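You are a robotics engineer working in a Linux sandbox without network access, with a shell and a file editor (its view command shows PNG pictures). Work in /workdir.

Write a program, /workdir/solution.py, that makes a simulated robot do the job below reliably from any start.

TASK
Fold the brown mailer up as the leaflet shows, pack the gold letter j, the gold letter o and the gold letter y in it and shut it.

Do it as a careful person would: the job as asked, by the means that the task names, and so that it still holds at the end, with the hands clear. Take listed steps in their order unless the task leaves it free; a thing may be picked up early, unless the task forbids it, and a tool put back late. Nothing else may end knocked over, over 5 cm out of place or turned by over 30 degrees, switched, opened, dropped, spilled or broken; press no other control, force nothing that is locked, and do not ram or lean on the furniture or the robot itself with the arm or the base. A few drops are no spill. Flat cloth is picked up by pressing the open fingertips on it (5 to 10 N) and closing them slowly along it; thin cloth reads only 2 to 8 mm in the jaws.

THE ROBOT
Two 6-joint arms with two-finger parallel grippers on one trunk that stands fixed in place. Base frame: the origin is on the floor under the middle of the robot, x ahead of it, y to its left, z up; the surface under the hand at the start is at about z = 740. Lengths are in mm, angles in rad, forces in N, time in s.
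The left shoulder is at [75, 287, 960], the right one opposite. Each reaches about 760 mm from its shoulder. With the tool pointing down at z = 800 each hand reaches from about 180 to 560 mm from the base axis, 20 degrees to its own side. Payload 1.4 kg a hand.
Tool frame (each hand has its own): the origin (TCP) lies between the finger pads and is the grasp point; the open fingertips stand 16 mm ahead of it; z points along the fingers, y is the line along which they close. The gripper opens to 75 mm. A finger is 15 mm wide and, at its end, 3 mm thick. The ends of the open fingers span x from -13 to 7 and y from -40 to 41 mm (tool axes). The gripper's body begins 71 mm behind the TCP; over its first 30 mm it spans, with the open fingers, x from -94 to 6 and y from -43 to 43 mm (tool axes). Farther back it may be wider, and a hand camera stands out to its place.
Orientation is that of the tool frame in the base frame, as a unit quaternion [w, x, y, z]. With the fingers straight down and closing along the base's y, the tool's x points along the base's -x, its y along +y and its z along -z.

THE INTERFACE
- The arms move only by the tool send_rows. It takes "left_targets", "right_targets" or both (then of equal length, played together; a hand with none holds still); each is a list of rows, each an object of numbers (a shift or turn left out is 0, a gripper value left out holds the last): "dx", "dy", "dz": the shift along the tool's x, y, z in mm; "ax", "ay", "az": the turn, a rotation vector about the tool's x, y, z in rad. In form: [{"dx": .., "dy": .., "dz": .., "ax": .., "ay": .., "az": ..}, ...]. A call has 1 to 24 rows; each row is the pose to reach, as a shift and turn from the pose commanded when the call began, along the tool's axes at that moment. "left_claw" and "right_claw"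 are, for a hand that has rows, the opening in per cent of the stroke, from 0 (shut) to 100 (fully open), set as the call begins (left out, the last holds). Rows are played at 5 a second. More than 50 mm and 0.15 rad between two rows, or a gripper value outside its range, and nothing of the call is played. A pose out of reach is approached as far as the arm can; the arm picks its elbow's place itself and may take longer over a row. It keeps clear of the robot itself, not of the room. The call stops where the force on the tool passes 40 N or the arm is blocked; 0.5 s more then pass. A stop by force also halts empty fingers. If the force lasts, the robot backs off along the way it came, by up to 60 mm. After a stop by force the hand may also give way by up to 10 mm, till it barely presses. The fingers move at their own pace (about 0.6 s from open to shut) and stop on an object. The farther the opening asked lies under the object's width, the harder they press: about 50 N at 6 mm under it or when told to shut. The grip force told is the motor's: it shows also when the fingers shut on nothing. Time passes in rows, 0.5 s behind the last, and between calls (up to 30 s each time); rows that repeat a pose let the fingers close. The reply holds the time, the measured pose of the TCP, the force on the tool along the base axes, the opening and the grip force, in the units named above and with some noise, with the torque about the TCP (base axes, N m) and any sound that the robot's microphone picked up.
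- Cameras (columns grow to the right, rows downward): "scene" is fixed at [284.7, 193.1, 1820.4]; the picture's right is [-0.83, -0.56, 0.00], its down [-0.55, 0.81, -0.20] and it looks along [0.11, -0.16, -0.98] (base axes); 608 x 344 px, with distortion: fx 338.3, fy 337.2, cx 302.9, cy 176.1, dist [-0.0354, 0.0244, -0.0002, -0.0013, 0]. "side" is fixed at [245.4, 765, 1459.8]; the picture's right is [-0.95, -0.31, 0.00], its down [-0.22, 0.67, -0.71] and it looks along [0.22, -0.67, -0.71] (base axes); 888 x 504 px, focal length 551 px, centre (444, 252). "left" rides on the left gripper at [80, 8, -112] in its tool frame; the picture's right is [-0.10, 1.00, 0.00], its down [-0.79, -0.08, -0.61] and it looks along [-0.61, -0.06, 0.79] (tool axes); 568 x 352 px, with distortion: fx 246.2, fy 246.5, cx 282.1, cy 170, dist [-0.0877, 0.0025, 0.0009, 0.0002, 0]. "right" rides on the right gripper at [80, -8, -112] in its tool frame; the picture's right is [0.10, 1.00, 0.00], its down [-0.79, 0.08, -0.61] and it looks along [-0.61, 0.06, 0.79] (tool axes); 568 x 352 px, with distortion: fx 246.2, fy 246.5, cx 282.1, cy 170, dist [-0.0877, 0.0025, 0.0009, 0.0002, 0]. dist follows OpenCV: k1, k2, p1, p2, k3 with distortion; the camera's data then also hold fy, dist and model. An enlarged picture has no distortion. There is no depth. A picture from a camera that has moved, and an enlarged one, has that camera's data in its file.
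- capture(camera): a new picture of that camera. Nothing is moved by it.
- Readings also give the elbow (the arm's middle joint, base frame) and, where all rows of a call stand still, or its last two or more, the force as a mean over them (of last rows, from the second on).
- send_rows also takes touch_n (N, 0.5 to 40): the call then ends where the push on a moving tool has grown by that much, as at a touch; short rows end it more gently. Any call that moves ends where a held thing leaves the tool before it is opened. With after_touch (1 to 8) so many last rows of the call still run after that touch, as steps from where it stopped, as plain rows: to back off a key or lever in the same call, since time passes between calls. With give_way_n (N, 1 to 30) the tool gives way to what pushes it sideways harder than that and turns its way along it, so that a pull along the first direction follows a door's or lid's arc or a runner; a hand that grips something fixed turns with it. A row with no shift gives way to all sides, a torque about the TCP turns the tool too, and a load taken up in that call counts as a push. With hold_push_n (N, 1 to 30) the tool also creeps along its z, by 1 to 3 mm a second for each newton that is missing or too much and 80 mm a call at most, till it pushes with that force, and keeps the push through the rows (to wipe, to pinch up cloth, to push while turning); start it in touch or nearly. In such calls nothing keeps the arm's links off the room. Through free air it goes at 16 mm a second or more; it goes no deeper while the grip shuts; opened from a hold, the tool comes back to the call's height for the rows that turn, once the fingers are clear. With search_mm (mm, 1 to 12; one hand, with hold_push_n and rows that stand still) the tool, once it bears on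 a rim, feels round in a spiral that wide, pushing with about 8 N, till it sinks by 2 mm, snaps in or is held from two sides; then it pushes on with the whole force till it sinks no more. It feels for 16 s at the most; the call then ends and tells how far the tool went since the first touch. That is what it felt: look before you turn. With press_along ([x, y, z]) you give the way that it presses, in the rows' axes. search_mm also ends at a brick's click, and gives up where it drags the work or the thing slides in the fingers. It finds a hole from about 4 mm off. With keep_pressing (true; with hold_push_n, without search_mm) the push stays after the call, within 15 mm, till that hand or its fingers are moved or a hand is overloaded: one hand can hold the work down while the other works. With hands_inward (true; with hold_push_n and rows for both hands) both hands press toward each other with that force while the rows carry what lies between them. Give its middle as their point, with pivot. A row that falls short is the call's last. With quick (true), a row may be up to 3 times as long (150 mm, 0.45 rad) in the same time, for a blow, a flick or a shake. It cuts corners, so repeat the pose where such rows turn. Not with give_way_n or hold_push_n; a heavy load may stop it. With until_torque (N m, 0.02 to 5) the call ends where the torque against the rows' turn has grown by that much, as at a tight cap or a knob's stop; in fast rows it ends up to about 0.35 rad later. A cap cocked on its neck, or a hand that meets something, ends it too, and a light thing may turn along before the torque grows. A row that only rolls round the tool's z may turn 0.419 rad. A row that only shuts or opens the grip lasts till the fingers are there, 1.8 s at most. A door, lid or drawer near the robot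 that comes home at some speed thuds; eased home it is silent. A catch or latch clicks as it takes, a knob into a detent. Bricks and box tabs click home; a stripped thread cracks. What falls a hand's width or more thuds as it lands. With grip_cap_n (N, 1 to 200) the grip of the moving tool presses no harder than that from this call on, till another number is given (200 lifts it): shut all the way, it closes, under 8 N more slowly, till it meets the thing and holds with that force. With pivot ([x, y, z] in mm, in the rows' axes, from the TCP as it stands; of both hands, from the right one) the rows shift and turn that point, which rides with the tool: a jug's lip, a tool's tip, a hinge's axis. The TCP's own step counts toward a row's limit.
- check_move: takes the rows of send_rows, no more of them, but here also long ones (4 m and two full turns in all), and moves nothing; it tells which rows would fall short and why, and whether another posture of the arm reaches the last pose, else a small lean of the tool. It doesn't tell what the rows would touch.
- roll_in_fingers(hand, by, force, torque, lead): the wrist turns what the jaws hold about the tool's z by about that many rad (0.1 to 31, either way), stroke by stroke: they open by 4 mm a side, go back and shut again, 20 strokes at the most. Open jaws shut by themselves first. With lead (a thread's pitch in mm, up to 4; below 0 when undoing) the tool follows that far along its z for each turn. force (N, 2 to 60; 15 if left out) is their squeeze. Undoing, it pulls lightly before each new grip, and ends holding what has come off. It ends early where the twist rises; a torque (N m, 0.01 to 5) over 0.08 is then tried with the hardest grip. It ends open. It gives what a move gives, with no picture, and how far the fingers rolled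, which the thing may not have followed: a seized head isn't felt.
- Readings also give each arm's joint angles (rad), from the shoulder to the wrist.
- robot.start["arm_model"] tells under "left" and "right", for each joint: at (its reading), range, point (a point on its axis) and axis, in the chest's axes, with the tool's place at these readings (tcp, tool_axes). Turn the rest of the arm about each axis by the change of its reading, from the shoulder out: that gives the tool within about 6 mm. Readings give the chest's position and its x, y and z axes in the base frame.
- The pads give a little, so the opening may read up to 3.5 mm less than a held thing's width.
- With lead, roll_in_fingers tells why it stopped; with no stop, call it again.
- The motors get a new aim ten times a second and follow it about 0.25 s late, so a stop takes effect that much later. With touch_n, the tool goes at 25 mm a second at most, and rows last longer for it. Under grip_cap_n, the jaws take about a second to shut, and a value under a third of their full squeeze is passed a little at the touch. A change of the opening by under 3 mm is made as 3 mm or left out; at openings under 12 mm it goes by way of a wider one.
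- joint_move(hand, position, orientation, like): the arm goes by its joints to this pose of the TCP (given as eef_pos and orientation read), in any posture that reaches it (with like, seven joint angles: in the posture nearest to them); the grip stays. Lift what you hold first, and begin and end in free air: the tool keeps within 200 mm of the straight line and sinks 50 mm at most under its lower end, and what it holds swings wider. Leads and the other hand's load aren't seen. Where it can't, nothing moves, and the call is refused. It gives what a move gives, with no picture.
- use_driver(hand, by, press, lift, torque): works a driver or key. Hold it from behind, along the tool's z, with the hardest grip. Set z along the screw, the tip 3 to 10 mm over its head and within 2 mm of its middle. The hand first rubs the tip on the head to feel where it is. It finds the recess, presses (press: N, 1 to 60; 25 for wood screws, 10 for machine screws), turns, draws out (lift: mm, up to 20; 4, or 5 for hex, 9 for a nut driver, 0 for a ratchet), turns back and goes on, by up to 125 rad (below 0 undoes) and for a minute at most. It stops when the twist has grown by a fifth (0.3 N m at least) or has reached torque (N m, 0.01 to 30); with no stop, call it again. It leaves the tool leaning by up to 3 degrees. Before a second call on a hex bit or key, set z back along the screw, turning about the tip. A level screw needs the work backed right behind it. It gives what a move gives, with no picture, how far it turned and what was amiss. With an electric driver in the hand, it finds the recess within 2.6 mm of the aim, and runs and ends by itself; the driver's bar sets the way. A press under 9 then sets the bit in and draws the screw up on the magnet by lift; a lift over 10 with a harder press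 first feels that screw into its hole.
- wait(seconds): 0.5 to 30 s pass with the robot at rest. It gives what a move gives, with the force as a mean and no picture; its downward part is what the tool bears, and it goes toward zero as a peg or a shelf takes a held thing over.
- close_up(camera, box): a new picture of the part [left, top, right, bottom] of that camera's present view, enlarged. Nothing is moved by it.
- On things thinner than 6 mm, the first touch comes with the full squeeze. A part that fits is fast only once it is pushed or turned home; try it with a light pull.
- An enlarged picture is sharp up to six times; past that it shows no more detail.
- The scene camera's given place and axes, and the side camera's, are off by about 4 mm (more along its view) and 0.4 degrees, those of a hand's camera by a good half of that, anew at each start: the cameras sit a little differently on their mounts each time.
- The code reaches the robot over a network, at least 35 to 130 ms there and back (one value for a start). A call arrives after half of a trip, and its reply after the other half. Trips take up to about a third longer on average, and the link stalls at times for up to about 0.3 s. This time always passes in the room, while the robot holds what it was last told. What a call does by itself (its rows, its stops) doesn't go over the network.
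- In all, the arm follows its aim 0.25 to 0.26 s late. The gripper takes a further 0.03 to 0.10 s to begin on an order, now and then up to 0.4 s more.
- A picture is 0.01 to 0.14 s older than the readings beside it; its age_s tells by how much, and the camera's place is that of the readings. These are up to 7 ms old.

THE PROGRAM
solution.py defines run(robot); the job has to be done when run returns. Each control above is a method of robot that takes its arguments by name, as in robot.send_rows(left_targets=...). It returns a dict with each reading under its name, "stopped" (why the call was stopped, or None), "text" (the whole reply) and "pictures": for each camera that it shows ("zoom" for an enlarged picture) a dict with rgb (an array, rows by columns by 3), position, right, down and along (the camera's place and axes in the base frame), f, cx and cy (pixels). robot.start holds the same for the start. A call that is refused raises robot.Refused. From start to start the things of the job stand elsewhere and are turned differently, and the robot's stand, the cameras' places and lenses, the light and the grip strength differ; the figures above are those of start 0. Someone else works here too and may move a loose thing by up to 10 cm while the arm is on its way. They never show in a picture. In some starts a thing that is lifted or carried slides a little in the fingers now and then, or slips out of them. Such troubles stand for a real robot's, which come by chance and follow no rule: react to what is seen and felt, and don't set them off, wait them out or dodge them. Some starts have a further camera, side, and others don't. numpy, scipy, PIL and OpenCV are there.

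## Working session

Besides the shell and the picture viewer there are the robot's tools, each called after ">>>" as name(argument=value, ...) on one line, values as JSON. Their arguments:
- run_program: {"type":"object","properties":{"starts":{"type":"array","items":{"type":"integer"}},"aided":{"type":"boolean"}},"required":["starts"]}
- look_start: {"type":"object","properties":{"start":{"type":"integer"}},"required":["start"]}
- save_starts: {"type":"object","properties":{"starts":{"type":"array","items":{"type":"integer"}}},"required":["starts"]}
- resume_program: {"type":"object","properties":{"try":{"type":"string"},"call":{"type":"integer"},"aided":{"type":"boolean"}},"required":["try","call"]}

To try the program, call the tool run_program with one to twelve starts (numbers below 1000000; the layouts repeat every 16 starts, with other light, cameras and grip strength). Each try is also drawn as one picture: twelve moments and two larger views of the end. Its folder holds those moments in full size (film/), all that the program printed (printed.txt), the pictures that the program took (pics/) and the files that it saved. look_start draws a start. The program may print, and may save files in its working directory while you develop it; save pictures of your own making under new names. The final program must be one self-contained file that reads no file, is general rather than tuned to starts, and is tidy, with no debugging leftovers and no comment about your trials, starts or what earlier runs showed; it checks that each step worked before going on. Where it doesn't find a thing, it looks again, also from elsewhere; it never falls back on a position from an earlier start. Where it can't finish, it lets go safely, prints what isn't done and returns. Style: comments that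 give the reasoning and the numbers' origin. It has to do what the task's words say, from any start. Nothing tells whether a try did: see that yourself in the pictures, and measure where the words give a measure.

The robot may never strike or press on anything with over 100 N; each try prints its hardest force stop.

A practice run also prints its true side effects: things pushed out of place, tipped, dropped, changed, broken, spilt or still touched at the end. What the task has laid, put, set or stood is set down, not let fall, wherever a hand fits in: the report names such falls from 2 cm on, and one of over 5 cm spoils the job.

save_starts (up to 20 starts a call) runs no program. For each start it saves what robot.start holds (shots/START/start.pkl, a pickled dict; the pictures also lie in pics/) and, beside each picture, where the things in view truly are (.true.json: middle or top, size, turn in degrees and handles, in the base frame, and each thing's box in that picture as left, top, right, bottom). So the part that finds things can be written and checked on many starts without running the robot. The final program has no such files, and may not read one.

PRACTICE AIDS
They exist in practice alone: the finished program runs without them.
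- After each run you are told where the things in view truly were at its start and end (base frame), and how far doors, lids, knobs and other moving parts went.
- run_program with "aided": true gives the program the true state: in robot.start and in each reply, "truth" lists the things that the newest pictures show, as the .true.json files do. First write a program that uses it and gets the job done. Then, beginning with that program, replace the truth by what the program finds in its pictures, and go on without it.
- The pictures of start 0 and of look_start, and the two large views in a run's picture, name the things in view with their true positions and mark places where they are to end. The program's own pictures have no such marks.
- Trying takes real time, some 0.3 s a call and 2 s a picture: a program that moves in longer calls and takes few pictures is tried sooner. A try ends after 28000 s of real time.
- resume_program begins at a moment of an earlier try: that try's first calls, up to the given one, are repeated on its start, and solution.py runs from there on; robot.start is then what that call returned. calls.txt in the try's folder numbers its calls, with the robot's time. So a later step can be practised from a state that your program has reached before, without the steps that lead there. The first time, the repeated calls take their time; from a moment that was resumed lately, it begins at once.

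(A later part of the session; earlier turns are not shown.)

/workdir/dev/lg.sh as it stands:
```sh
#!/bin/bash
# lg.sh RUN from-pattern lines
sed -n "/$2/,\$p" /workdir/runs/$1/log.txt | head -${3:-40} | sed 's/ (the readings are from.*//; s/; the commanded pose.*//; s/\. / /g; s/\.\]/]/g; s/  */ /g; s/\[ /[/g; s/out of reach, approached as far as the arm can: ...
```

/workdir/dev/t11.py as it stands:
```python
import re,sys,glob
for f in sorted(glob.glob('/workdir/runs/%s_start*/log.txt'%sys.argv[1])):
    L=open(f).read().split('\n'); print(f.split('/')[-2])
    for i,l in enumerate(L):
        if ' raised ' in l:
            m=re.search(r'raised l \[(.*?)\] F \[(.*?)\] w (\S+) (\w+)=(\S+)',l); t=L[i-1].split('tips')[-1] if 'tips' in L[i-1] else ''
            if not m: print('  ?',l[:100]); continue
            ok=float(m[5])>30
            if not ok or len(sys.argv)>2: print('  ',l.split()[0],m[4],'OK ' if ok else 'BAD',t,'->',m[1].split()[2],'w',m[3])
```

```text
truly, at the start (base frame, mm): brown mailer middle [342.0, 130.0, 741.0], turned -72.0 degrees; gold letter j middle [621.0, -192.0, 757.0], turned -88.0 degrees; brown mailer inside top [345.0, 132.0, 743.0], turned -72.0 degrees; gold letter o middle [533.0, -194.0, 757.0], turned -88.0 degrees; gold letter y middle [445.0, -197.0, 757.0], turned -88.0 degrees; brown mailer front wall middle [248.0, 100.0, 741.0], turned to 0.0 degrees (shut 90.0, open 0.0); brown mailer right outer wall middle [383.0, 1.0, 741.0], turned to 0.0 degrees (shut 90.0, open 0.0); brown mailer right front ear middle [286.0, -16.0, 741.0], turned to -0.0 degrees (shut 90.0, open 0.0); brown mailer back wall middle [436.0, 161.0, 741.0], turned to -0.0 degrees (shut 90.0, open 0.0); brown mailer right wall top middle [396.0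, -38.0, 741.0], turned to 0.0 degrees (shut 90.0, open 0.0); brown mailer right back ear middle [472.0, 43.0, 741.0], turned to 0.0 degrees (shut 90.0, open 0.0); brown mailer left front ear middle [211.0, 217.0, 741.0], turned to -0.0 degrees (shut 90.0, open 0.0); brown mailer left outer wall middle [300.0, 260.0, 741.0], turned to 0.0 degrees (shut 90.0, open 0.0); brown mailer right inner wall middle [408.0, -76.0, 741.0], turned to 0.0 degrees (shut 90.0, open 0.0); brown mailer left back ear middle [397.0, 277.0, 741.0], turned to 0.0 degrees (shut 90.0, open 0.0); brown mailer left wall top middle [288.0, 299.0, 741.0], turned to 0.0 degrees (shut 90.0, open 0.0)
truly, at the end (base frame, mm): brown mailer middle [387.0, 152.0, 741.0], turned -93.0 degrees; gold letter j middle [370.0, 104.0, 751.0], turned 0.0 degrees; brown mailer inside top [391.0, 152.0, 743.0], turned -93.0 degrees; gold letter o middle [386.0, 202.0, 751.0], turned -79.0 degrees; gold letter y middle [417.0, 153.0, 751.0], turned -96.0 degrees; brown mailer left wall top middle [392.0, 247.0, 817.0], turned to 87.7 degrees (shut 90.0, open 0.0); brown mailer left front ear middle [358.0, 249.0, 778.0], turned to 89.6 degrees (shut 90.0, open 0.0); brown mailer left outer wall middle [392.0, 250.0, 779.0], turned to 89.6 degrees (shut 90.0, open 0.0); brown mailer left inner wall middle [392.0, 243.0, 780.0], turned to 91.8 degrees (shut 90.0, open 0.0); brown mailer left lid wing middle [393.0, 237.0, 786.0], turned to 94.4 degrees (shut 90.0, open 0.0)
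truly, parts that move: brown mailer front wall turns from 90 (shut) to 0 (open) degrees: 0 at the start, 0 to 92.2 on the way, 89.3 at the end; brown mailer right outer wall turns from 90 (shut) to 0 (open) degrees: 0 at the start, -0.1 to 90.4 on the way, 89.7 at the end; brown mailer right front ear turns from 90 (shut) to 0 (open) degrees: -0 at the start, -0 to 172 on the way, 89.6 at the end; brown mailer back wall turns from 90 (shut) to 0 (open) degrees: -0 at the start, -0.1 to 91 on the way, 91 at the end; brown mailer right wall top turns from 90 (shut) to 0 (open) degrees: 0 at the start, -0.6 to 98 on the way, 92.8 at the end; brown mailer right back ear turns from 90 (shut) to 0 (open) degrees: 0 at the start, 0 to 171.7 on the way, 89.6 at the end; brown mailer left front ear turns from 90 (shut) to 0 (open) degrees: -0 at the start, -0 to 172 on the way, 89.6 at the end; brown mailer left outer wall turns from 90 (shut) to 0 (open) degrees: 0 at the start, -0.1 to 92.7 on the way, 89.6 at the end
DONE 556 1039.5

start 156: the program ran to its end; ended at 1027 s after 548 calls; force stops 1, the hardest at 40 N; side effects: none; picture: runs/058_start156/film.png
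truly, at the start (base frame, mm): brown mailer middle [412.0, 170.0, 741.0], turned -68.0 degrees; gold letter j middle [549.0, -147.0, 757.0], turned -92.0 degrees; brown mailer inside top [416.0, 171.0, 743.0], turned -68.0 degrees; gold letter o middle [462.0, -144.0, 757.0], turned -92.0 degrees; gold letter y middle [374.0, -140.0, 757.0], turned -92.0 degrees; brown mailer front wall middle [321.0, 132.0, 741.0], turned to 0.0 degrees (shut 90.0, open 0.0); brown mailer left front ear middle [275.0, 246.0, 741.0], turned to -0.0 degrees (shut 90.0, open 0.0); brown mailer right front ear middle [369.0, 19.0, 741.0], turned to -0.0 degrees (shut 90.0, open 0.0); brown mailer left outer wall middle [360.0, 296.0, 741.0], turned to 0.0 degrees (shut 90.0, open 0.0); brown mailer right outer wall middle [464.0, 44.0, 741.0], turned to 0.0 degrees (shut 90.0, open 0.0); brown mailer left wall top middle [345.0, 333.0, 741.0], turned to 0.0 degrees (shut 90.0, open 0.0); brown mailer back wall middle [504.0, 208.0, 741.0], turned to -0.0 degrees (shut 90.0, open 0.0); brown mailer right wall top middle [480.0, 6.0, 741.0], turned to 0.0 degrees (shut 90.0, open 0.0); brown mailer left inner wall middle [329.0, 370.0, 741.0], turned to 0.0 degrees (shut 90.0, open 0.0); brown mailer left back ear middle [456.0, 320.0, 741.0], turned to 0.0 degrees (shut 90.0, open 0.0); brown mailer right back ear middle [549.0, 94.0, 741.0], turned to 0.0 degrees (shut 90.0, open 0.0)
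truly, at the end (base frame, mm): brown mailer middle [383.0, 144.0, 741.0], turned -91.0 degrees; gold letter j middle [369.0, 97.0, 751.0], turned 0.0 degrees; brown mailer inside top [387.0, 144.0, 743.0], turned -91.0 degrees; gold letter o middle [376.0, 196.0, 751.0], turned -93.0 degrees; gold letter y middle [398.0, 149.0, 751.0], turned -92.0 degrees; brown mailer left wall top middle [384.0, 239.0, 816.0], turned to 91.3 degrees (shut 90.0, open 0.0); brown mailer left front ear middle [350.0, 239.0, 778.0], turned to 89.6 degrees (shut 90.0, open 0.0); brown mailer left outer wall middle [384.0, 242.0, 779.0], turned to 89.6 degrees (shut 90.0, open 0.0); brown mailer left inner wall middle [384.0, 235.0, 779.0], turned to 88.1 degrees (shut 90.0, open 0.0); brown mailer left lid wing middle [386.0, 229.0, 786.0], turned to 93.0 degrees (shut 90.0, open 0.0); brown mailer left back ear middle [417.0, 239.0, 777.0], turned to 89.6 degrees (shut 90.0, open 0.0)
truly, parts that move: brown mailer front wall turns from 90 (shut) to 0 (open) degrees: 0 at the start, -0.2 to 92.2 on the way, 89.3 at the end; brown mailer left front ear turns from 90 (shut) to 0 (open) degrees: -0 at the start, -0 to 172 on the way, 89.6 at the end; brown mailer right front ear turns from 90 (shut) to 0 (open) degrees: -0 at the start, -0 to 172 on the way, 89.6 at the end; brown mailer left outer wall turns from 90 (shut) to 0 (open) degrees: 0 at the start, -0.3 to 90.4 on the way, 89.6 at the end; brown mailer right outer wall turns from 90 (shut) to 0 (open) degrees: 0 at the start, -0.1 to 90.4 on the way, 89.7 at the end; brown mailer left wall top turns from 90 (shut) to 0 (open) degrees: 0 at the start, -3.1 to 98.3 on the way, 91.3 at the end; brown mailer back wall turns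 from 90 (shut) to 0 (open) degrees: -0 at the start, -0.1 to 91 on the way, 91 at the end; brown mailer right wall top turns from 90 (shut) to 0 (open) degrees: 0 at the start, -0.5 to 98.2 on the way, 92.8 at the end
DONE 548 1026.5

start 157: the program ran to its end; ended at 1168 s after 632 calls; force stops 3, the hardest at 40 N; side effects: none; picture: runs/058_start157/film.png
truly, at the start (base frame, mm): brown mailer middle [375.0, 173.0, 741.0], turned -105.0 degrees; gold letter j middle [461.0, -166.0, 757.0], turned 72.0 degrees; brown mailer inside top [379.0, 172.0, 743.0], turned -105.0 degrees; gold letter o middle [544.0, -194.0, 757.0], turned 72.0 degrees; gold letter y middle [628.0, -221.0, 757.0], turned 72.0 degrees; brown mailer front wall middle [280.0, 198.0, 741.0], turned to 0.0 degrees (shut 90.0, open 0.0); brown mailer right front ear middle [250.0, 80.0, 741.0], turned to -0.0 degrees (shut 90.0, open 0.0); brown mailer right outer wall middle [341.0, 42.0, 741.0], turned to 0.0 degrees (shut 90.0, open 0.0); brown mailer right wall top middle [330.0, 2.0, 741.0], turned to 0.0 degrees (shut 90.0, open 0.0); brown mailer back wall middle [471.0, 148.0, 741.0], turned to -0.0 degrees (shut 90.0, open 0.0); brown mailer right back ear middle [438.0, 30.0, 741.0], turned to 0.0 degrees (shut 90.0, open 0.0); brown mailer right inner wall middle [320.0, -37.0, 741.0], turned to 0.0 degrees (shut 90.0, open 0.0); brown mailer left front ear middle [313.0, 317.0, 741.0], turned to -0.0 degrees (shut 90.0, open 0.0); brown mailer left outer wall middle [410.0, 305.0, 741.0], turned to 0.0 degrees (shut 90.0, open 0.0); brown mailer left back ear middle [501.0, 267.0, 741.0], turned to 0.0 degrees (shut 90.0, open 0.0); brown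 mailer left wall top middle [421.0, 344.0, 741.0], turned to 0.0 degrees (shut 90.0, open 0.0)
truly, at the end (base frame, mm): brown mailer middle [383.0, 143.0, 741.0], turned -91.0 degrees; gold letter j middle [391.0, 95.0, 751.0], turned 89.0 degrees; brown mailer inside top [387.0, 143.0, 743.0], turned -91.0 degrees; gold letter o middle [396.0, 151.0, 751.0], turned 76.0 degrees; gold letter y middle [382.0, 196.0, 751.0], turned 87.0 degrees; brown mailer left wall top middle [384.0, 238.0, 817.0], turned to 86.4 degrees (shut 90.0, open 0.0); brown mailer left front ear middle [350.0, 239.0, 778.0], turned to 89.6 degrees (shut 90.0, open 0.0); brown mailer left outer wall middle [384.0, 242.0, 779.0], turned to 89.7 degrees (shut 90.0, open 0.0); brown mailer left inner wall middle [384.0, 235.0, 780.0], turned to 93.1 degrees (shut 90.0, open 0.0); brown mailer left lid wing middle [386.0, 228.0, 786.0], turned to 93.8 degrees (shut 90.0, open 0.0)
truly, parts that move: brown mailer front wall turns from 90 (shut) to 0 (open) degrees: 0 at the start, 0 to 92.2 on the way, 89.3 at the end; brown mailer right front ear turns from 90 (shut) to 0 (open) degrees: -0 at the start, -0 to 171.8 on the way, 89.6 at the end; brown mailer right outer wall turns from 90 (shut) to 0 (open) degrees: 0 at the start, -0.1 to 90.4 on the way, 89.7 at the end; brown mailer right wall top turns from 90 (shut) to 0 (open) degrees: 0 at the start, -1.5 to 97.5 on the way, 93.5 at the end; brown mailer back wall turns from 90 (shut) to 0 (open) degrees: -0 at the start, -0.3 to 91 on the way, 91 at the end; brown mailer right back ear turns from 90 (shut) to 0 (open) degrees: 0 at the start, 0 to 171.4 on the way, 89.6 at the end; brown mailer right inner wall turns from 90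 (shut) to 0 (open) degrees: 0 at the start, 0 to 111.5 on the way, 86 at the end; brown mailer left front ear turns from 90 (shut) to 0 (open) degrees: -0 at the start, -0 to 172 on the way, 89.6 at the end
DONE 632 1167.7

start 159: the program ran to its end; ended at 1145 s after 611 calls; force stops 2, the hardest at 40 N; side effects: none; picture: runs/058_start159/film.png
truly, at the start (base frame, mm): brown mailer middle [365.0, 119.0, 741.0], turned -82.0 degrees; gold letter j middle [487.0, -324.0, 757.0], turned -130.0 degrees; brown mailer inside top [368.0, 120.0, 743.0], turned -82.0 degrees; gold letter o middle [420.0, -267.0, 757.0], turned -130.0 degrees; gold letter y middle [352.0, -211.0, 757.0], turned -130.0 degrees; brown mailer right front ear middle [286.0, -17.0, 741.0], turned to -0.0 degrees (shut 90.0, open 0.0); brown mailer front wall middle [267.0, 105.0, 741.0], turned to 0.0 degrees (shut 90.0, open 0.0); order board middle [420.0, -267.0, 744.0], turned -130.0 degrees; brown mailer right outer wall middle [384.0, -16.0, 741.0], turned to 0.0 degrees (shut 90.0, open 0.0); brown mailer right wall top middle [390.0, -56.0, 741.0], turned to 0.0 degrees (shut 90.0, open 0.0); brown mailer right inner wall middle [396.0, -96.0, 741.0], turned to 0.0 degrees (shut 90.0, open 0.0); brown mailer left front ear middle [250.0, 226.0, 741.0], turned to -0.0 degrees (shut 90.0, open 0.0); brown mailer right back ear middle [479.0, 12.0, 741.0], turned to 0.0 degrees (shut 90.0, open 0.0); brown mailer back wall middle [463.0, 133.0, 741.0], turned to -0.0 degrees (shut 90.0, open 0.0); brown mailer left outer wall middle [345.0, 254.0, 741.0], turned to 0.0 degrees (shut 90.0, open 0.0); brown mailer left wall top middle [339.0, 294.0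, 741.0], turned to 0.0 degrees (shut 90.0, open 0.0)
truly, at the end (base frame, mm): brown mailer middle [387.0, 147.0, 741.0], turned -93.0 degrees; gold letter j middle [369.0, 96.0, 751.0], turned -3.0 degrees; brown mailer inside top [391.0, 146.0, 743.0], turned -93.0 degrees; gold letter o middle [376.0, 226.0, 765.0], turned 180.0 degrees; gold letter y middle [401.0, 150.0, 751.0], turned -95.0 degrees; brown mailer left wall top middle [392.0, 242.0, 817.0], turned to 87.0 degrees (shut 90.0, open 0.0); brown mailer left front ear middle [358.0, 243.0, 778.0], turned to 89.6 degrees (shut 90.0, open 0.0); brown mailer left outer wall middle [392.0, 245.0, 779.0], turned to 89.6 degrees (shut 90.0, open 0.0); brown mailer left inner wall middle [391.0, 238.0, 780.0], turned to 92.4 degrees (shut 90.0, open 0.0); brown mailer left lid wing middle [393.0, 234.0, 786.0], turned to 89.2 degrees (shut 90.0, open 0.0); order board middle [420.0, -267.0, 744.0], turned -130.0 degrees; brown mailer left back ear middle [425.0, 240.0, 777.0], turned to 89.6 degrees (shut 90.0, open 0.0)
truly, parts that move: brown mailer right front ear turns from 90 (shut) to 0 (open) degrees: -0 at the start, -0 to 171.9 on the way, 89.6 at the end; brown mailer front wall turns from 90 (shut) to 0 (open) degrees: 0 at the start, 0 to 92.2 on the way, 89.3 at the end; brown mailer right outer wall turns from 90 (shut) to 0 (open) degrees: 0 at the start, -0.7 to 90.4 on the way, 89.7 at the end; brown mailer right wall top turns from 90 (shut) to 0 (open) degrees: 0 at the start, -3.8 to 98.1 on the way, 93.4 at the end; brown mailer right inner wall turns from 90 (shut) to 0 (open) degrees: 0 at the start, 0 to 111 on the way, 86.1 at the end; brown mailer left front ear turns from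 90 (shut) to 0 (open) degrees: -0 at the start, -0 to 172 on the way, 89.6 at the end; brown mailer right back ear turns from 90 (shut) to 0 (open) degrees: 0 at the start, 0 to 170.7 on the way, 89.6 at the end; brown mailer back wall turns from 90 (shut) to 0 (open) degrees: -0 at the start, -0.1 to 91 on the way, 91 at the end
DONE 611 1145.0

start 160: the program ran to its end; ended at 1245 s after 618 calls; force stops 3, the hardest at 40 N; side effects: none; picture: runs/058_start160/film.png
truly, at the start (base frame, mm): brown mailer middle [359.0, 178.0, 741.0], turned -94.0 degrees; gold letter j middle [430.0, -298.0, 757.0], turned -148.0 degrees; brown mailer inside top [363.0, 177.0, 743.0], turned -94.0 degrees; gold letter o middle [384.0, -223.0, 757.0], turned -149.0 degrees; gold letter y middle [338.0, -148.0, 757.0], turned -149.0 degrees; brown mailer right front ear middle [253.0, 61.0, 741.0], turned to -0.0 degrees (shut 90.0, open 0.0); brown mailer right outer wall middle [350.0, 42.0, 741.0], turned to 0.0 degrees (shut 90.0, open 0.0); brown mailer front wall middle [260.0, 184.0, 741.0], turned to 0.0 degrees (shut 90.0, open 0.0); brown mailer right wall top middle [347.0, 1.0, 741.0], turned to 0.0 degrees (shut 90.0, open 0.0); brown mailer right inner wall middle [345.0, -39.0, 741.0], turned to 0.0 degrees (shut 90.0, open 0.0); brown mailer right back ear middle [448.0, 49.0, 741.0], turned to 0.0 degrees (shut 90.0, open 0.0); order board middle [384.0, -223.0, 744.0], turned -149.0 degrees; brown mailer back wall middle [458.0, 171.0, 741.0], turned to -0.0 degrees (shut 90.0, open 0.0); brown mailer left front ear middle [269.0, 306.0, 741.0], turned to -0.0 degrees (shut 90.0, open 0.0); brown mailer left outer wall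 middle [368.0, 313.0, 741.0], turned to 0.0 degrees (shut 90.0, open 0.0); brown mailer right lid wing middle [547.0, 50.0, 741.0], turned to 0.0 degrees (shut 90.0, open 0.0)
truly, at the end (base frame, mm): brown mailer middle [372.0, 150.0, 741.0], turned -91.0 degrees; gold letter j middle [381.0, 216.0, 751.0], turned -91.0 degrees; brown mailer inside top [376.0, 150.0, 743.0], turned -91.0 degrees; gold letter o middle [364.0, 150.0, 751.0], turned -92.0 degrees; gold letter y middle [356.0, 105.0, 751.0], turned 91.0 degrees; brown mailer left wall top middle [373.0, 245.0, 817.0], turned to 90.3 degrees (shut 90.0, open 0.0); brown mailer left front ear middle [339.0, 245.0, 778.0], turned to 89.6 degrees (shut 90.0, open 0.0); brown mailer left lid wing middle [372.0, 235.0, 797.0], turned to 92.9 degrees (shut 90.0, open 0.0); brown mailer left outer wall middle [373.0, 248.0, 779.0], turned to 89.6 degrees (shut 90.0, open 0.0); brown mailer left inner wall middle [373.0, 241.0, 780.0], turned to 89.1 degrees (shut 90.0, open 0.0); brown mailer left back ear middle [407.0, 245.0, 778.0], turned to 89.5 degrees (shut 90.0, open 0.0)
truly, parts that move: brown mailer right front ear turns from 90 (shut) to 0 (open) degrees: -0 at the start, -0 to 171.8 on the way, 89.6 at the end; brown mailer right outer wall turns from 90 (shut) to 0 (open) degrees: 0 at the start, -0.1 to 90.4 on the way, 89.6 at the end; brown mailer front wall turns from 90 (shut) to 0 (open) degrees: 0 at the start, 0 to 92.2 on the way, 89.4 at the end; brown mailer right wall top turns from 90 (shut) to 0 (open) degrees: 0 at the start, -2.5 to 98 on the way, 92.5 at the end; brown mailer right inner wall turns from 90 (shut) to 0 (open) degrees: 0 at the start, 0 to 109.5 on the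 way, 86.9 at the end; brown mailer right back ear turns from 90 (shut) to 0 (open) degrees: 0 at the start, 0 to 171.9 on the way, 89.5 at the end; brown mailer back wall turns from 90 (shut) to 0 (open) degrees: -0 at the start, -0.1 to 91 on the way, 89.2 at the end; brown mailer left front ear turns from 90 (shut) to 0 (open) degrees: -0 at the start, -0 to 172 on the way, 89.6 at the end
STOPPED 618 close_lid Unfinished('shutting the lid did not work in four attempts')

start 164: the program ran to its end; ended at 1025 s after 553 calls; force stops 0; side effects: none; picture: runs/058_start164/film.png
truly, at the start (base frame, mm): brown mailer middle [380.0, 224.0, 741.0], turned -105.0 degrees; gold letter j middle [487.0, -126.0, 757.0], turned 100.0 degrees; brown mailer inside top [384.0, 223.0, 743.0], turned -105.0 degrees; gold letter o middle [574.0, -111.0, 757.0], turned 100.0 degrees; gold letter y middle [660.0, -96.0, 757.0], turned 100.0 degrees; brown mailer right outer wall middle [346.0, 92.0, 741.0], turned to 0.0 degrees (shut 90.0, open 0.0); brown mailer right front ear middle [255.0, 130.0, 741.0], turned to -0.0 degrees (shut 90.0, open 0.0); brown mailer right wall top middle [335.0, 53.0, 741.0], turned to 0.0 degrees (shut 90.0, open 0.0); brown mailer front wall middle [285.0, 249.0, 741.0], turned to 0.0 degrees (shut 90.0, open 0.0); brown mailer right back ear middle [444.0, 81.0, 741.0], turned to 0.0 degrees (shut 90.0, open 0.0); brown mailer back wall middle [476.0, 199.0, 741.0], turned to -0.0 degrees (shut 90.0, open 0.0); brown mailer right inner wall middle [325.0, 14.0, 741.0], turned to 0.0 degrees (shut 90.0, open 0.0); brown mailer left outer wall middle [415.0, 355.0, 741.0], turned to 0.0 degrees (shut 90.0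, open 0.0); brown mailer right lid wing middle [541.0, 63.0, 741.0], turned to 0.0 degrees (shut 90.0, open 0.0); brown mailer left front ear middle [317.0, 367.0, 741.0], turned to -0.0 degrees (shut 90.0, open 0.0); brown mailer lid middle [570.0, 174.0, 741.0], turned to -0.0 degrees (shut 90.0, open 0.0)
truly, at the end (base frame, mm): brown mailer middle [385.0, 142.0, 741.0], turned -89.0 degrees; gold letter j middle [392.0, 92.0, 751.0], turned 92.0 degrees; brown mailer inside top [389.0, 142.0, 743.0], turned -89.0 degrees; gold letter o middle [373.0, 147.0, 751.0], turned 94.0 degrees; gold letter y middle [372.0, 196.0, 751.0], turned 92.0 degrees; brown mailer left wall top middle [384.0, 237.0, 817.0], turned to 85.3 degrees (shut 90.0, open 0.0); brown mailer left front ear middle [350.0, 236.0, 778.0], turned to 89.6 degrees (shut 90.0, open 0.0); brown mailer left outer wall middle [384.0, 240.0, 779.0], turned to 89.7 degrees (shut 90.0, open 0.0); brown mailer left inner wall middle [384.0, 233.0, 780.0], turned to 94.2 degrees (shut 90.0, open 0.0); brown mailer left lid wing middle [385.0, 227.0, 786.0], turned to 93.4 degrees (shut 90.0, open 0.0); brown mailer left back ear middle [417.0, 237.0, 777.0], turned to 89.6 degrees (shut 90.0, open 0.0)
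truly, parts that move: brown mailer right outer wall turns from 90 (shut) to 0 (open) degrees: 0 at the start, -0.1 to 90.4 on the way, 89.7 at the end; brown mailer right front ear turns from 90 (shut) to 0 (open) degrees: -0 at the start, -0 to 172 on the way, 89.6 at the end; brown mailer right wall top turns from 90 (shut) to 0 (open) degrees: 0 at the start, -2 to 98 on the way, 92.7 at the end; brown mailer front wall turns from 90 (shut) to 0 (open) degrees: 0 at the start, 0 to 92.2 on the way, 89.3 at the end; brown mailer right back ear turns from 90 (shut) to 0 (open) degrees: 0 at the start, 0 to 172 on the way, 89.6 at the end; brown mailer back wall turns from 90 (shut) to 0 (open) degrees: -0 at the start, -0.4 to 91 on the way, 91 at the end; brown mailer right inner wall turns from 90 (shut) to 0 (open) degrees: 0 at the start, 0 to 111.9 on the way, 86.8 at the end; brown mailer left outer wall turns from 90 (shut) to 0 (open) degrees: 0 at the start, -0.1 to 91.1 on the way, 89.7 at the end
DONE 553 1024.7

start 166: the program ran to its end; ended at 1039 s after 565 calls; force stops 0; side effects: none; picture: runs/058_start166/film.png
truly, at the start (base frame, mm): brown mailer middle [304.0, 119.0, 741.0], turned -103.0 degrees; gold letter j middle [273.0, -222.0, 757.0], turned 56.0 degrees; brown mailer inside top [308.0, 118.0, 743.0], turned -103.0 degrees; gold letter o middle [346.0, -272.0, 757.0], turned 56.0 degrees; gold letter y middle [419.0, -321.0, 757.0], turned 56.0 degrees; order board middle [346.0, -272.0, 744.0], turned 56.0 degrees; brown mailer front wall middle [208.0, 141.0, 741.0], turned to 0.0 degrees (shut 90.0, open 0.0); brown mailer right outer wall middle [275.0, -14.0, 741.0], turned to 0.0 degrees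 (shut 90.0, open 0.0); brown mailer right front ear middle [182.0, 21.0, 741.0], turned to -0.0 degrees (shut 90.0, open 0.0); brown mailer right wall top middle [266.0, -54.0, 741.0], turned to 0.0 degrees (shut 90.0, open 0.0); brown mailer back wall middle [401.0, 98.0, 741.0], turned to -0.0 degrees (shut 90.0, open 0.0); brown mailer right back ear middle [373.0, -22.0, 741.0], turned to 0.0 degrees (shut 90.0, open 0.0); brown mailer right inner wall middle [257.0, -93.0, 741.0], turned to 0.0 degrees (shut 90.0, open 0.0); brown mailer left outer wall middle [334.0, 252.0, 741.0], turned to 0.0 degrees (shut 90.0, open 0.0); brown mailer left front ear middle [236.0, 260.0, 741.0], turned to -0.0 degrees (shut 90.0, open 0.0); brown mailer left back ear middle [426.0, 218.0, 741.0], turned to 0.0 degrees (shut 90.0, open 0.0)
truly, at the end (base frame, mm): brown mailer middle [391.0, 145.0, 741.0], turned -89.0 degrees; gold letter j middle [376.0, 199.0, 751.0], turned -91.0 degrees; brown mailer inside top [395.0, 145.0, 743.0], turned -89.0 degrees; gold letter o middle [420.0, 146.0, 751.0], turned 109.0 degrees; gold letter y middle [379.0, 96.0, 751.0], turned 93.0 degrees; brown mailer left wall top middle [389.0, 240.0, 817.0], turned to 86.4 degrees (shut 90.0, open 0.0); order board middle [346.0, -272.0, 744.0], turned 56.0 degrees; brown mailer left front ear middle [354.0, 239.0, 778.0], turned to 89.6 degrees (shut 90.0, open 0.0); brown mailer left outer wall middle [389.0, 243.0, 779.0], turned to 89.7 degrees (shut 90.0, open 0.0); brown mailer left inner wall middle [389.0, 236.0, 780.0], turned to 93.0 degrees (shut 90.0, open 0.0); brown mailer left lid wing middle [390.0, 230.0, 786.0], turned to 92.9 degrees (shut 90.0, open 0.0); brown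 mailer left back ear middle [422.0, 241.0, 777.0], turned to 89.6 degrees (shut 90.0, open 0.0)
truly, parts that move: brown mailer front wall turns from 90 (shut) to 0 (open) degrees: 0 at the start, 0 to 92.2 on the way, 89.3 at the end; brown mailer right outer wall turns from 90 (shut) to 0 (open) degrees: 0 at the start, -0.4 to 90.4 on the way, 89.7 at the end; brown mailer right front ear turns from 90 (shut) to 0 (open) degrees: -0 at the start, -0 to 171.8 on the way, 89.6 at the end; brown mailer right wall top turns from 90 (shut) to 0 (open) degrees: 0 at the start, -2.9 to 98 on the way, 93.5 at the end; brown mailer back wall turns from 90 (shut) to 0 (open) degrees: -0 at the start, -0.5 to 91 on the way, 91 at the end; brown mailer right back ear turns from 90 (shut) to 0 (open) degrees: 0 at the start, 0 to 169.8 on the way, 89.6 at the end; brown mailer right inner wall turns from 90 (shut) to 0 (open) degrees: 0 at the start, 0 to 110.3 on the way, 85.9 at the end; brown mailer left outer wall turns from 90 (shut) to 0 (open) degrees: 0 at the start, -0.1 to 92.9 on the way, 89.7 at the end
DONE 565 1039.0

start 170: the program ran to its end; ended at 1097 s after 583 calls; force stops 0; side effects: none; picture: runs/058_start170/film.png
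truly, at the start (base frame, mm): brown mailer middle [358.0, 59.0, 741.0], turned -82.0 degrees; gold letter j middle [638.0, -324.0, 757.0], turned -109.0 degrees; brown mailer inside top [362.0, 60.0, 743.0], turned -82.0 degrees; gold letter o middle [554.0, -295.0, 757.0], turned -109.0 degrees; gold letter y middle [471.0, -267.0, 757.0], turned -109.0 degrees; brown mailer front wall middle [260.0, 46.0, 741.0], turned to 0.0 degrees (shut 90.0, open 0.0); brown mailer left outer wall middle [340.0, 194.0, 741.0], turned to 0.0 degrees (shut 90.0, open 0.0); brown mailer left front ear middle [245.0, 168.0, 741.0], turned to -0.0 degrees (shut 90.0, open 0.0); brown mailer back wall middle [457.0, 72.0, 741.0], turned to -0.0 degrees (shut 90.0, open 0.0); brown mailer right front ear middle [278.0, -75.0, 741.0], turned to 0.0 degrees (shut 90.0, open 0.0); brown mailer right outer wall middle [376.0, -75.0, 741.0], turned to 0.0 degrees (shut 90.0, open 0.0); brown mailer left wall top middle [335.0, 235.0, 741.0], turned to 0.0 degrees (shut 90.0, open 0.0); brown mailer left back ear middle [439.0, 194.0, 741.0], turned to 0.0 degrees (shut 90.0, open 0.0); brown mailer right back ear middle [471.0, -49.0, 741.0], turned to 0.0 degrees (shut 90.0, open 0.0); brown mailer right wall top middle [382.0, -116.0, 741.0], turned to 0.0 degrees (shut 90.0, open 0.0); brown mailer left inner wall middle [330.0, 275.0, 741.0], turned to 0.0 degrees (shut 90.0, open 0.0)
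truly, at the end (base frame, mm): brown mailer middle [401.0, 147.0, 741.0], turned -91.0 degrees; gold letter j middle [390.0, 98.0, 751.0], turned -4.0 degrees; brown mailer inside top [405.0, 147.0, 743.0], turned -91.0 degrees; gold letter o middle [399.0, 198.0, 751.0], turned -91.0 degrees; gold letter y middle [430.0, 151.0, 751.0], turned -91.0 degrees; brown mailer left wall top middle [402.0, 242.0, 816.0], turned to 91.2 degrees (shut 90.0, open 0.0); brown mailer left front ear middle [368.0, 243.0, 778.0], turned to 89.6 degrees (shut 90.0, open 0.0); brown mailer left outer wall middle [402.0, 245.0, 779.0], turned to 89.6 degrees (shut 90.0, open 0.0); brown mailer left inner wall middle [402.0, 238.0, 779.0], turned to 88.2 degrees (shut 90.0, open 0.0); brown mailer left lid wing middle [404.0, 233.0, 786.0], turned to 92.8 degrees (shut 90.0, open 0.0)
truly, parts that move: brown mailer front wall turns from 90 (shut) to 0 (open) degrees: 0 at the start, 0 to 92.2 on the way, 89.4 at the end; brown mailer left outer wall turns from 90 (shut) to 0 (open) degrees: 0 at the start, -0.1 to 92.3 on the way, 89.6 at the end; brown mailer left front ear turns from 90 (shut) to 0 (open) degrees: -0 at the start, -0 to 172 on the way, 89.6 at the end; brown mailer back wall turns from 90 (shut) to 0 (open) degrees: -0 at the start, -0.1 to 91 on the way, 91 at the end; brown mailer right front ear turns from 90 (shut) to 0 (open) degrees: 0 at the start, 0 to 172 on the way, 89.6 at the end; brown mailer right outer wall turns from 90 (shut) to 0 (open) degrees: 0 at the start, -1.3 to 90.4 on the way, 89.7 at the end; brown mailer left wall top turns from 90 (shut) to 0 (open) degrees: 0 at the start, -1 to 98.2 on the way, 91.2 at the end; brown mailer left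 back ear turns from 90 (shut) to 0 (open) degrees: 0 at the start, 0 to 172 on the way, 89.6 at the end
DONE 583 1097.2

start 174: the program ran to its end; ended at 1145 s after 609 calls; force stops 2, the hardest at 42 N; side effects: none; picture: runs/058_start174/film.png
truly, at the start (base frame, mm): brown mailer middle [394.0, 278.0, 741.0], turned -77.0 degrees; gold letter j middle [557.0, -138.0, 757.0], turned 165.0 degrees; brown mailer inside top [398.0, 278.0, 743.0], turned -77.0 degrees; gold letter o middle [580.0, -53.0, 757.0], turned 165.0 degrees; gold letter y middle [602.0, 32.0, 757.0], turned 165.0 degrees; brown mailer front wall middle [297.0, 256.0, 741.0], turned to 0.0 degrees (shut 90.0, open 0.0); brown mailer right front ear middle [325.0, 136.0, 741.0], turned to -0.0 degrees (shut 90.0, open 0.0); brown mailer right outer wall middle [424.0, 145.0, 741.0], turned to 0.0 degrees (shut 90.0, open 0.0); brown mailer right wall top middle [433.0, 105.0, 741.0], turned to 0.0 degrees (shut 90.0, open 0.0); brown mailer right inner wall middle [441.0, 66.0, 741.0], turned to 0.0 degrees (shut 90.0, open 0.0); brown mailer back wall middle [490.0, 299.0, 741.0], turned to -0.0 degrees (shut 90.0, open 0.0); brown mailer right back ear middle [516.0, 179.0, 741.0], turned to 0.0 degrees (shut 90.0, open 0.0); brown mailer left front ear middle [271.0, 376.0, 741.0], turned to -0.0 degrees (shut 90.0, open 0.0); brown mailer left outer wall middle [364.0, 410.0, 741.0], turned to 0.0 degrees (shut 90.0, open 0.0); brown mailer left wall top middle [355.0, 450.0, 741.0], turned to 0.0 degrees (shut 90.0, open 0.0); brown mailer left back ear middle [462.0, 419.0, 741.0], turned to 0.0 degrees (shut 90.0, open 0.0)
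truly, at the end (base frame, mm): brown mailer middle [389.0, 158.0, 741.0], turned -90.0 degrees; gold letter j middle [395.0, 106.0, 751.0], turned 93.0 degrees; brown mailer inside top [393.0, 158.0, 743.0], turned -90.0 degrees; gold letter o middle [412.0, 165.0, 754.0], turned 92.0 degrees; gold letter y middle [381.0, 213.0, 751.0], turned 92.0 degrees; brown mailer left wall top middle [389.0, 254.0, 817.0], turned to 84.3 degrees (shut 90.0, open 0.0); brown mailer left front ear middle [355.0, 254.0, 778.0], turned to 89.6 degrees (shut 90.0, open 0.0); brown mailer left outer wall middle [389.0, 257.0, 779.0], turned to 89.7 degrees (shut 90.0, open 0.0); brown mailer left inner wall middle [389.0, 250.0, 780.0], turned to 95.1 degrees (shut 90.0, open 0.0); brown mailer left lid wing middle [390.0, 244.0, 786.0], turned to 93.9 degrees (shut 90.0, open 0.0); brown mailer left back ear middle [422.0, 254.0, 777.0], turned to 89.6 degrees (shut 90.0, open 0.0)
truly, parts that move: brown mailer front wall turns from 90 (shut) to 0 (open) degrees: 0 at the start, -0.1 to 92.2 on the way, 89.3 at the end; brown mailer right front ear turns from 90 (shut) to 0 (open) degrees: -0 at the start, -0 to 172 on the way, 89.6 at the end; brown mailer right outer wall turns from 90 (shut) to 0 (open) degrees: 0 at the start, -0.1 to 90.4 on the way, 89.7 at the end; brown mailer right wall top turns from 90 (shut) to 0 (open) degrees: 0 at the start, -1.7 to 98 on the way, 93.3 at the end; brown mailer right inner wall turns from 90 (shut) to 0 (open) degrees: 0 at the start, 0 to 110.6 on the way, 86.1 at the end; brown mailer back wall turns from 90 (shut) to 0 (open) degrees: -0 at the start, -0.5 to 91 on the way, 91 at the end; brown mailer right back ear turns from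 90 (shut) to 0 (open) degrees: 0 at the start, 0 to 159.6 on the way, 89.6 at the end; brown mailer left front ear turns from 90 (shut) to 0 (open) degrees: -0 at the start, -0 to 172 on the way, 89.6 at the end
Setback in locking the right wall: the flap does not come up.
DONE 609 1145.3
```

```bash
cd /workdir/dev; python3 t11.py 058 | cut -c1-170; for s in 149 151 152 155 156 157 159 160 164 166 170 174; do echo == $s; grep -E "retreat|leant|angles|inside" /workdir/runs/058_start$s/log.txt | sed 's/ (the readings are from.*//; s/\. / /g; s/\.\]/]/g; s/  */ /g; s/\[ /[/g; s/ [lr] \[[^]]*\] F \[[^]]*\] w [0-9.]*//; s/\.0//g' | cut -c1-210; done
```

```text
058_start149
058_start151
058_start152
058_start155
058_start156
058_start157
058_start159
   149 Lfe BAD  0.1/2.6 v7 w69 F4,6; 0.3/2.3 v6 w69 F4,17; 0.0/2.3 v-3 w57 F5,16; -> 7. w 14.6
058_start160
058_start164
058_start166
058_start170
   123 Rbe BAD  0.1/2.2 v5 w69 F3,1; -3.5/-0.9 v2 w69 F3,17; -3.3/-0.7 v-6 w58 F2,18; -> 15. w 38.4
   149 Lfe BAD  -0.8/2.1 v1 w69 F0,1; -1.4/1.3 v1 w69 F3,15; -1.6/1.3 v-5 w62 F3,16; -> 12. w 33.3
058_start174
   97 Li BAD  1.9/3.5 v6 w74 F1,3; -0.8/0.3 v6 w74 F4,19; -0.7/0.2 v-5 w51 F4,17; -> 3. w 0.0
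== 149
482 inside y 0.93 [-16 -45 92] e[1 0 1] o 0.92 [-3 53 -94] e[1 1 -181] j 0.91 [30 3 -178] e[1 1 1] {'j': [29, 2, 3], 'o': [-3, 52, 3], 'y': [-17, -45, 3]}
537 angles [90, 94] [92, 93] 10 95 Lw=93
547 !! retreat Setback('the right hand is blocked') ['fold_tuck', 'crease_tuck', 'go', 'move'] box[425 142 1] t1 Rw=94 Tk=86 Lid=10 Rt=94 Ri=86 Ro=90 Rfe=90 Rbe=90 Lw=93 F=90 B=91
560 !! retreat Setback('the fingers missed the lid') ['fold_tuck', 'hold_lid', 'expect'] box[427 174 5] t0 Rw=94 Tk=43 Rt=94 Rbe=90 Ro=90 Ri=86 Rfe=90 B=91 Lw=92 F=90
572 !! retreat Setback("a pose was out of the right arm's reach") ['fold_tuck', 'hold_lid', 'go', 'move'] box[427 174 5] t0 Tk=43 Rw=94 Rt=94 Lw=92 Rbe=90 Ro=90 Ri=86 B=91 Rfe=90 Lt=92
584 !! retreat Setback("a pose was out of the right arm's reach") ['fold_tuck', 'hold_lid', 'go', 'move'] box[427 174 5] t0 Tk=43 Rw=94 Rt=94 Rbe=90 Lw=92 Ro=90 Ri=86 B=91 Rfe=90 F=90
593 !! retreat Unfinished('folding the tuck flap did not work in four attempts') ['attempt'] box[427 174 5] t0 Lt=92 Lw=92 Lfe=90 Lo=90 Li=88 Lbe=90
== 151
461 inside y 0.92 [-3 -49 94] e[1 1 1] o 0.91 [-4 -1 -90] e[1 1 -175] j 0.88 [13 59 -92] e[0 1 -2] {'j': [13, 58, 3], 'o': [-5, -1, 3], 'y': [-4, -50, 3]}
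516 angles [92, 92] [92, 91] 0.99 102 Lw=93
563 angles [90] [90] 0.97 228 
== 152
441 !! retreat Setback('the letter j is not in the fingers') ['pack_letters', 'pack', 'check_grip', 'expect'] box[384 145 -0] t0 Ro=90 Rfe=90 Ri=87 Rbe=90 Rt=93 F=89 B=89 Li=94
453 inside {'j': [36, -236, 9], 'o': [101, -216, 9], 'y': [188, -213, 9]}
523 inside o 0.93 [14 8 -104] e[-1 0 -181] j 0.93 [5 -48 90] e[0 0 -1] y 0.92 [-3 53 88] e[-2 -1 1] {'j': [5, -48, 3], 'o': [15, 8, 3], 'y': [-1, 53, 3]}
579 angles [92, 92] [93, 93] 0.94 124 Lw=94
625 angles [90] [90] 0.97 220 
== 155
454 inside y 0.93 [29 2 -92] e[1 0 2] o 0.90 [-6 48 -76] e[0 -1 0] j 0.86 [-16 -49 0] e[0 -2 -1] {'j': [-16, -47, 3], 'o': [-6, 48, 3], 'y': [29, 3, 3]}
509 angles [92, 92] [94, 91] 10 102 Lw=94
556 angles [90] [90] 0.98 224 
== 156
445 inside y 0.94 [17 7 -92] e[2 2 -2] o 0.92 [-6 52 -92] e[2 2 0] j 0.89 [-11 -45 0] e[1 2 -1] {'j': [-12, -46, 3], 'o': [-8, 50, 3], 'y': [16, 5, 3]}
501 angles [94, 90] [92, 92] 0.98 120 Lw=93
548 angles [70] [90] 0.82 218 
== 157
527 inside j 0.93 [11 -45 91] e[1 2 1] o 0.93 [15 9 -103] e[1 1 -180] y 0.91 [-0 53 87] e[0 2 -1] {'j': [10, -46, 3], 'o': [14, 8, 3], 'y': [-1, 52, 3]}
585 angles [92, 94] [93, 92] 10 96 Lw=94
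632 angles [90] [90] 0.96 219 
== 159
501 inside y 0.93 [15 3 -90] e[2 0 0] o 0.87 [-21 51 -104] e[1 0 -2] j 0.84 [-14 -50 -0] e[0 -1 -1] {'j': [-14, -49, 3], 'o': [-22, 51, 3], 'y': [13, 3, 3]}
560 angles [94, 90] [93, 91] 10 102 Lw=94
611 angles [90] [90] 0.96 213 
== 160
456 inside j 0.90 [5 65 -91] e[-1 0 0] y 0.90 [-15 -45 93] e[-1 0 1] o 0.90 [-8 -1 -87] e[-2 0 4] {'j': [5, 65, 3], 'o': [-7, -2, 3], 'y': [-14, -46, 3]}
514 angles [92, 92] [92, 92] 10 96 Lw=93
561 angles [82] [83] 0.97 208 
566 angles [84] [82] 0.96 206 
579 angles [82] [84] 0.98 208 
584 angles [84] [83] 0.98 207 
596 angles [82] [84] 0.97 215 
601 angles [84] [83] 0.98 208 
613 angles [82] [84] 0.97 212 
618 angles [84] [83] 0.97 210 
618 !! retreat Unfinished('shutting the lid did not work in four attempts') ['attempt'] box[380 144 -1] t0 Lt=90 Lfe=90 Lw=93 Lo=90 Li=89 Lbe=90
== 164
450 inside j 0.92 [11 -48 92] e[0 -1 -1] y 0.89 [-9 53 92] e[2 0 1] o 0.89 [-8 5 -86] e[1 -1 -179] {'j': [10, -47, 3], 'o': [-9, 6, 3], 'y': [-10, 53, 3]}
507 angles [92, 90] [93, 91] 0.94 120 Lw=94
553 angles [90] [90] 0.94 233 
== 166
462 inside o 0.93 [31 1 108] e[1 -1 -1] y 0.91 [-11 -49 92] e[0 -2 0] j 0.90 [-13 53 -92] e[0 -1 -1] {'j': [-14, 54, 3], 'o': [30, 2, 3], 'y': [-11, -47, 3]}
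518 angles [92, 92] [92, 91] 10 101 Lw=93
565 angles [90] [90] 0.89 222 
== 170
478 inside y 0.94 [30 5 -90] e[0 0 0] o 0.92 [-3 51 -90] e[-2 0 1] j 0.89 [-10 -55 -4] e[-1 -1 -2] {'j': [-10, -53, 3], 'o': [-1, 51, 3], 'y': [30, 5, 3]}
535 angles [92, 92] [92, 92] 10 95 Lw=93
583 angles [88] [90] 0.94 228 
== 174
374 !! retreat Setback('the flap does not come up') ['build_right_wall', 'roll_in', 'roll_flap', 'expect'] box[378 182 23] t0 Lfe=90 Lo=90 Li=93 Ri=34 Rt=15 Lt=87 Lbe=90 Ro=40 Rfe=79 Rbe=80 F=84
505 inside o 0.94 [18 9 -92] e[0 0 -181] j 0.92 [6 -51 92] e[0 0 0] y 0.92 [-9 53 92] e[-1 0 1] {'j': [6, -52, 3], 'o': [18, 8, 3], 'y': [-8, 53, 3]}
562 angles [92, 92] [93, 92] 10 99 Lw=94
609 angles [90] [90] 0.97 217 
```

```bash
cd /workdir/dev; ./lg.sh 058_start149 "kept pack_letters" 34 170
```

```text
483 == kept pack_letters t=881 box[380 145 -0] t0 Lt=92 Lfe=90 Lo=90 Li=88 Lbe=90
487 lid held l [62 52 182] F [1 0 1] w 2.5 box[379 145 -0] t0 Tk=0 Lid=1
495 wing 80 [3 -5 0] r [16 -95 149] F [2 -2 -0] w 0.0 box[376 147 -2] t0 Rw=84 Lid=0
500 wing over [-9 5 -9] r [60 -43 144] F [-3 -2 -1] w 0.0 box[389 144 1] t2 Rw=172 Lid=3
509 look moved [8.3 -0.3 0.4] err [0 0.5 0.4] share 1.00 270
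512 lid held r [61 -53 182] F [-1 -2 0] w 2.5 box[389 145 -0] t0 Tk=0 Lid=-0
520 wing 80 [0 5 2] l [17 96 146] F [3 3 0] w 0.0 box[384 142 3] t0 Lw=80 Lid=-0
525 wing over [-10 -3 -13] l [59 45 143] F [-2 1 1] w 0.0 box[396 145 -1] t1 Lw=172 Lid=2
532 look moved [6.6 -0.4 -0.8] err [0.8 1 0.6] share 1.00 286
532 survey [396 145 -1] 
537 angles [90, 94] [92, 93] 1.00 95 l [-229 393 244] F [-0 -1 0] w 74.9 Lw=93
537 == kept fold_wings t=984 box[395 144 -1] t0 Lt=92 Lfe=90 Lw=93 Lo=90 Li=88
542 lid held r [61 -53 183] F [1 1 1] w 2.5 box[397 144 -1] t0 Tk=-0 Lid=-0
546 * | stopped in row 24 (right hand): the arm was blocked
547 * | stopped in row 13 (right hand): the arm was blocked
547 !! retreat Setback('the right hand is blocked') ['fold_tuck', 'crease_tuck', 'go', 'move'] box[425 142 1] t1 Rw=94 Tk=86 Lid=10 Rt=94 Ri=86 Ro=90 Rfe=90 Rbe=90 Lw=93 
555 look moved [25.7 -4.6 -0.6] err [0.4 1.3 0 ] share 0.95 360
555 survey [421 140 -1] 
560 lid held r [63 -53 182] F [-0 -0 0] w 0.0 box[427 174 5] t0 Tk=43 Lid=1
560 !! retreat Setback('the fingers missed the lid') ['fold_tuck', 'hold_lid', 'expect'] box[427 174 5] t0 Rw=94 Tk=43 Rt=94 Rbe=90 Ro=90 Ri=86 Rfe=90 B=91 Lw=92 F=90
567 look moved [4.9 34.2 6.6] err [-0 0.4 0.6] share 0.93 315
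567 survey [427 174 5] 
571 * right hand  (row 4: the arm can't take that pose from this posture; short by 4.0 mm and 0.017 rad) | 
572 * right hand  (row 1: the arm can't take that pose from this posture; short by 22.0 mm and 0.052 rad) | 
572 !! retreat Setback("a pose was out of the right arm's reach") ['fold_tuck', 'hold_lid', 'go', 'move'] box[427 174 5] t0 Tk=43 Rw=94 Rt=94 Lw=92 Rbe=90 Ro=90 Ri=86 B=9
575 * right hand  (row 6: the arm can't take that pose from this posture; short by 4.0 mm and 0.0 rad) | 
581 survey [427 174 5] 
584 * right hand  (row 5: the arm can't take that pose from this posture; short by 21.0 mm and 0.052 rad) | 
584 !! retreat Setback("a pose was out of the right arm's reach") ['fold_tuck', 'hold_lid', 'go', 'move'] box[427 174 5] t0 Tk=43 Rw=94 Rt=94 Rbe=90 Lw=92 Ro=90 Ri=86 B=9
587 * right hand  (row 7: the arm can't take that pose from this posture; short by 5.0 mm and 0.0 rad) | 
593 survey [427 174 5] 
593 !! retreat Unfinished('folding the tuck flap did not work in four attempts') ['attempt'] box[427 174 5] t0 Lt=92 Lw=92 Lfe=90 Lo=90 Li=88 Lbe=90
593 STOPPED Unfinished('folding the tuck flap did not work in four attempts')
```

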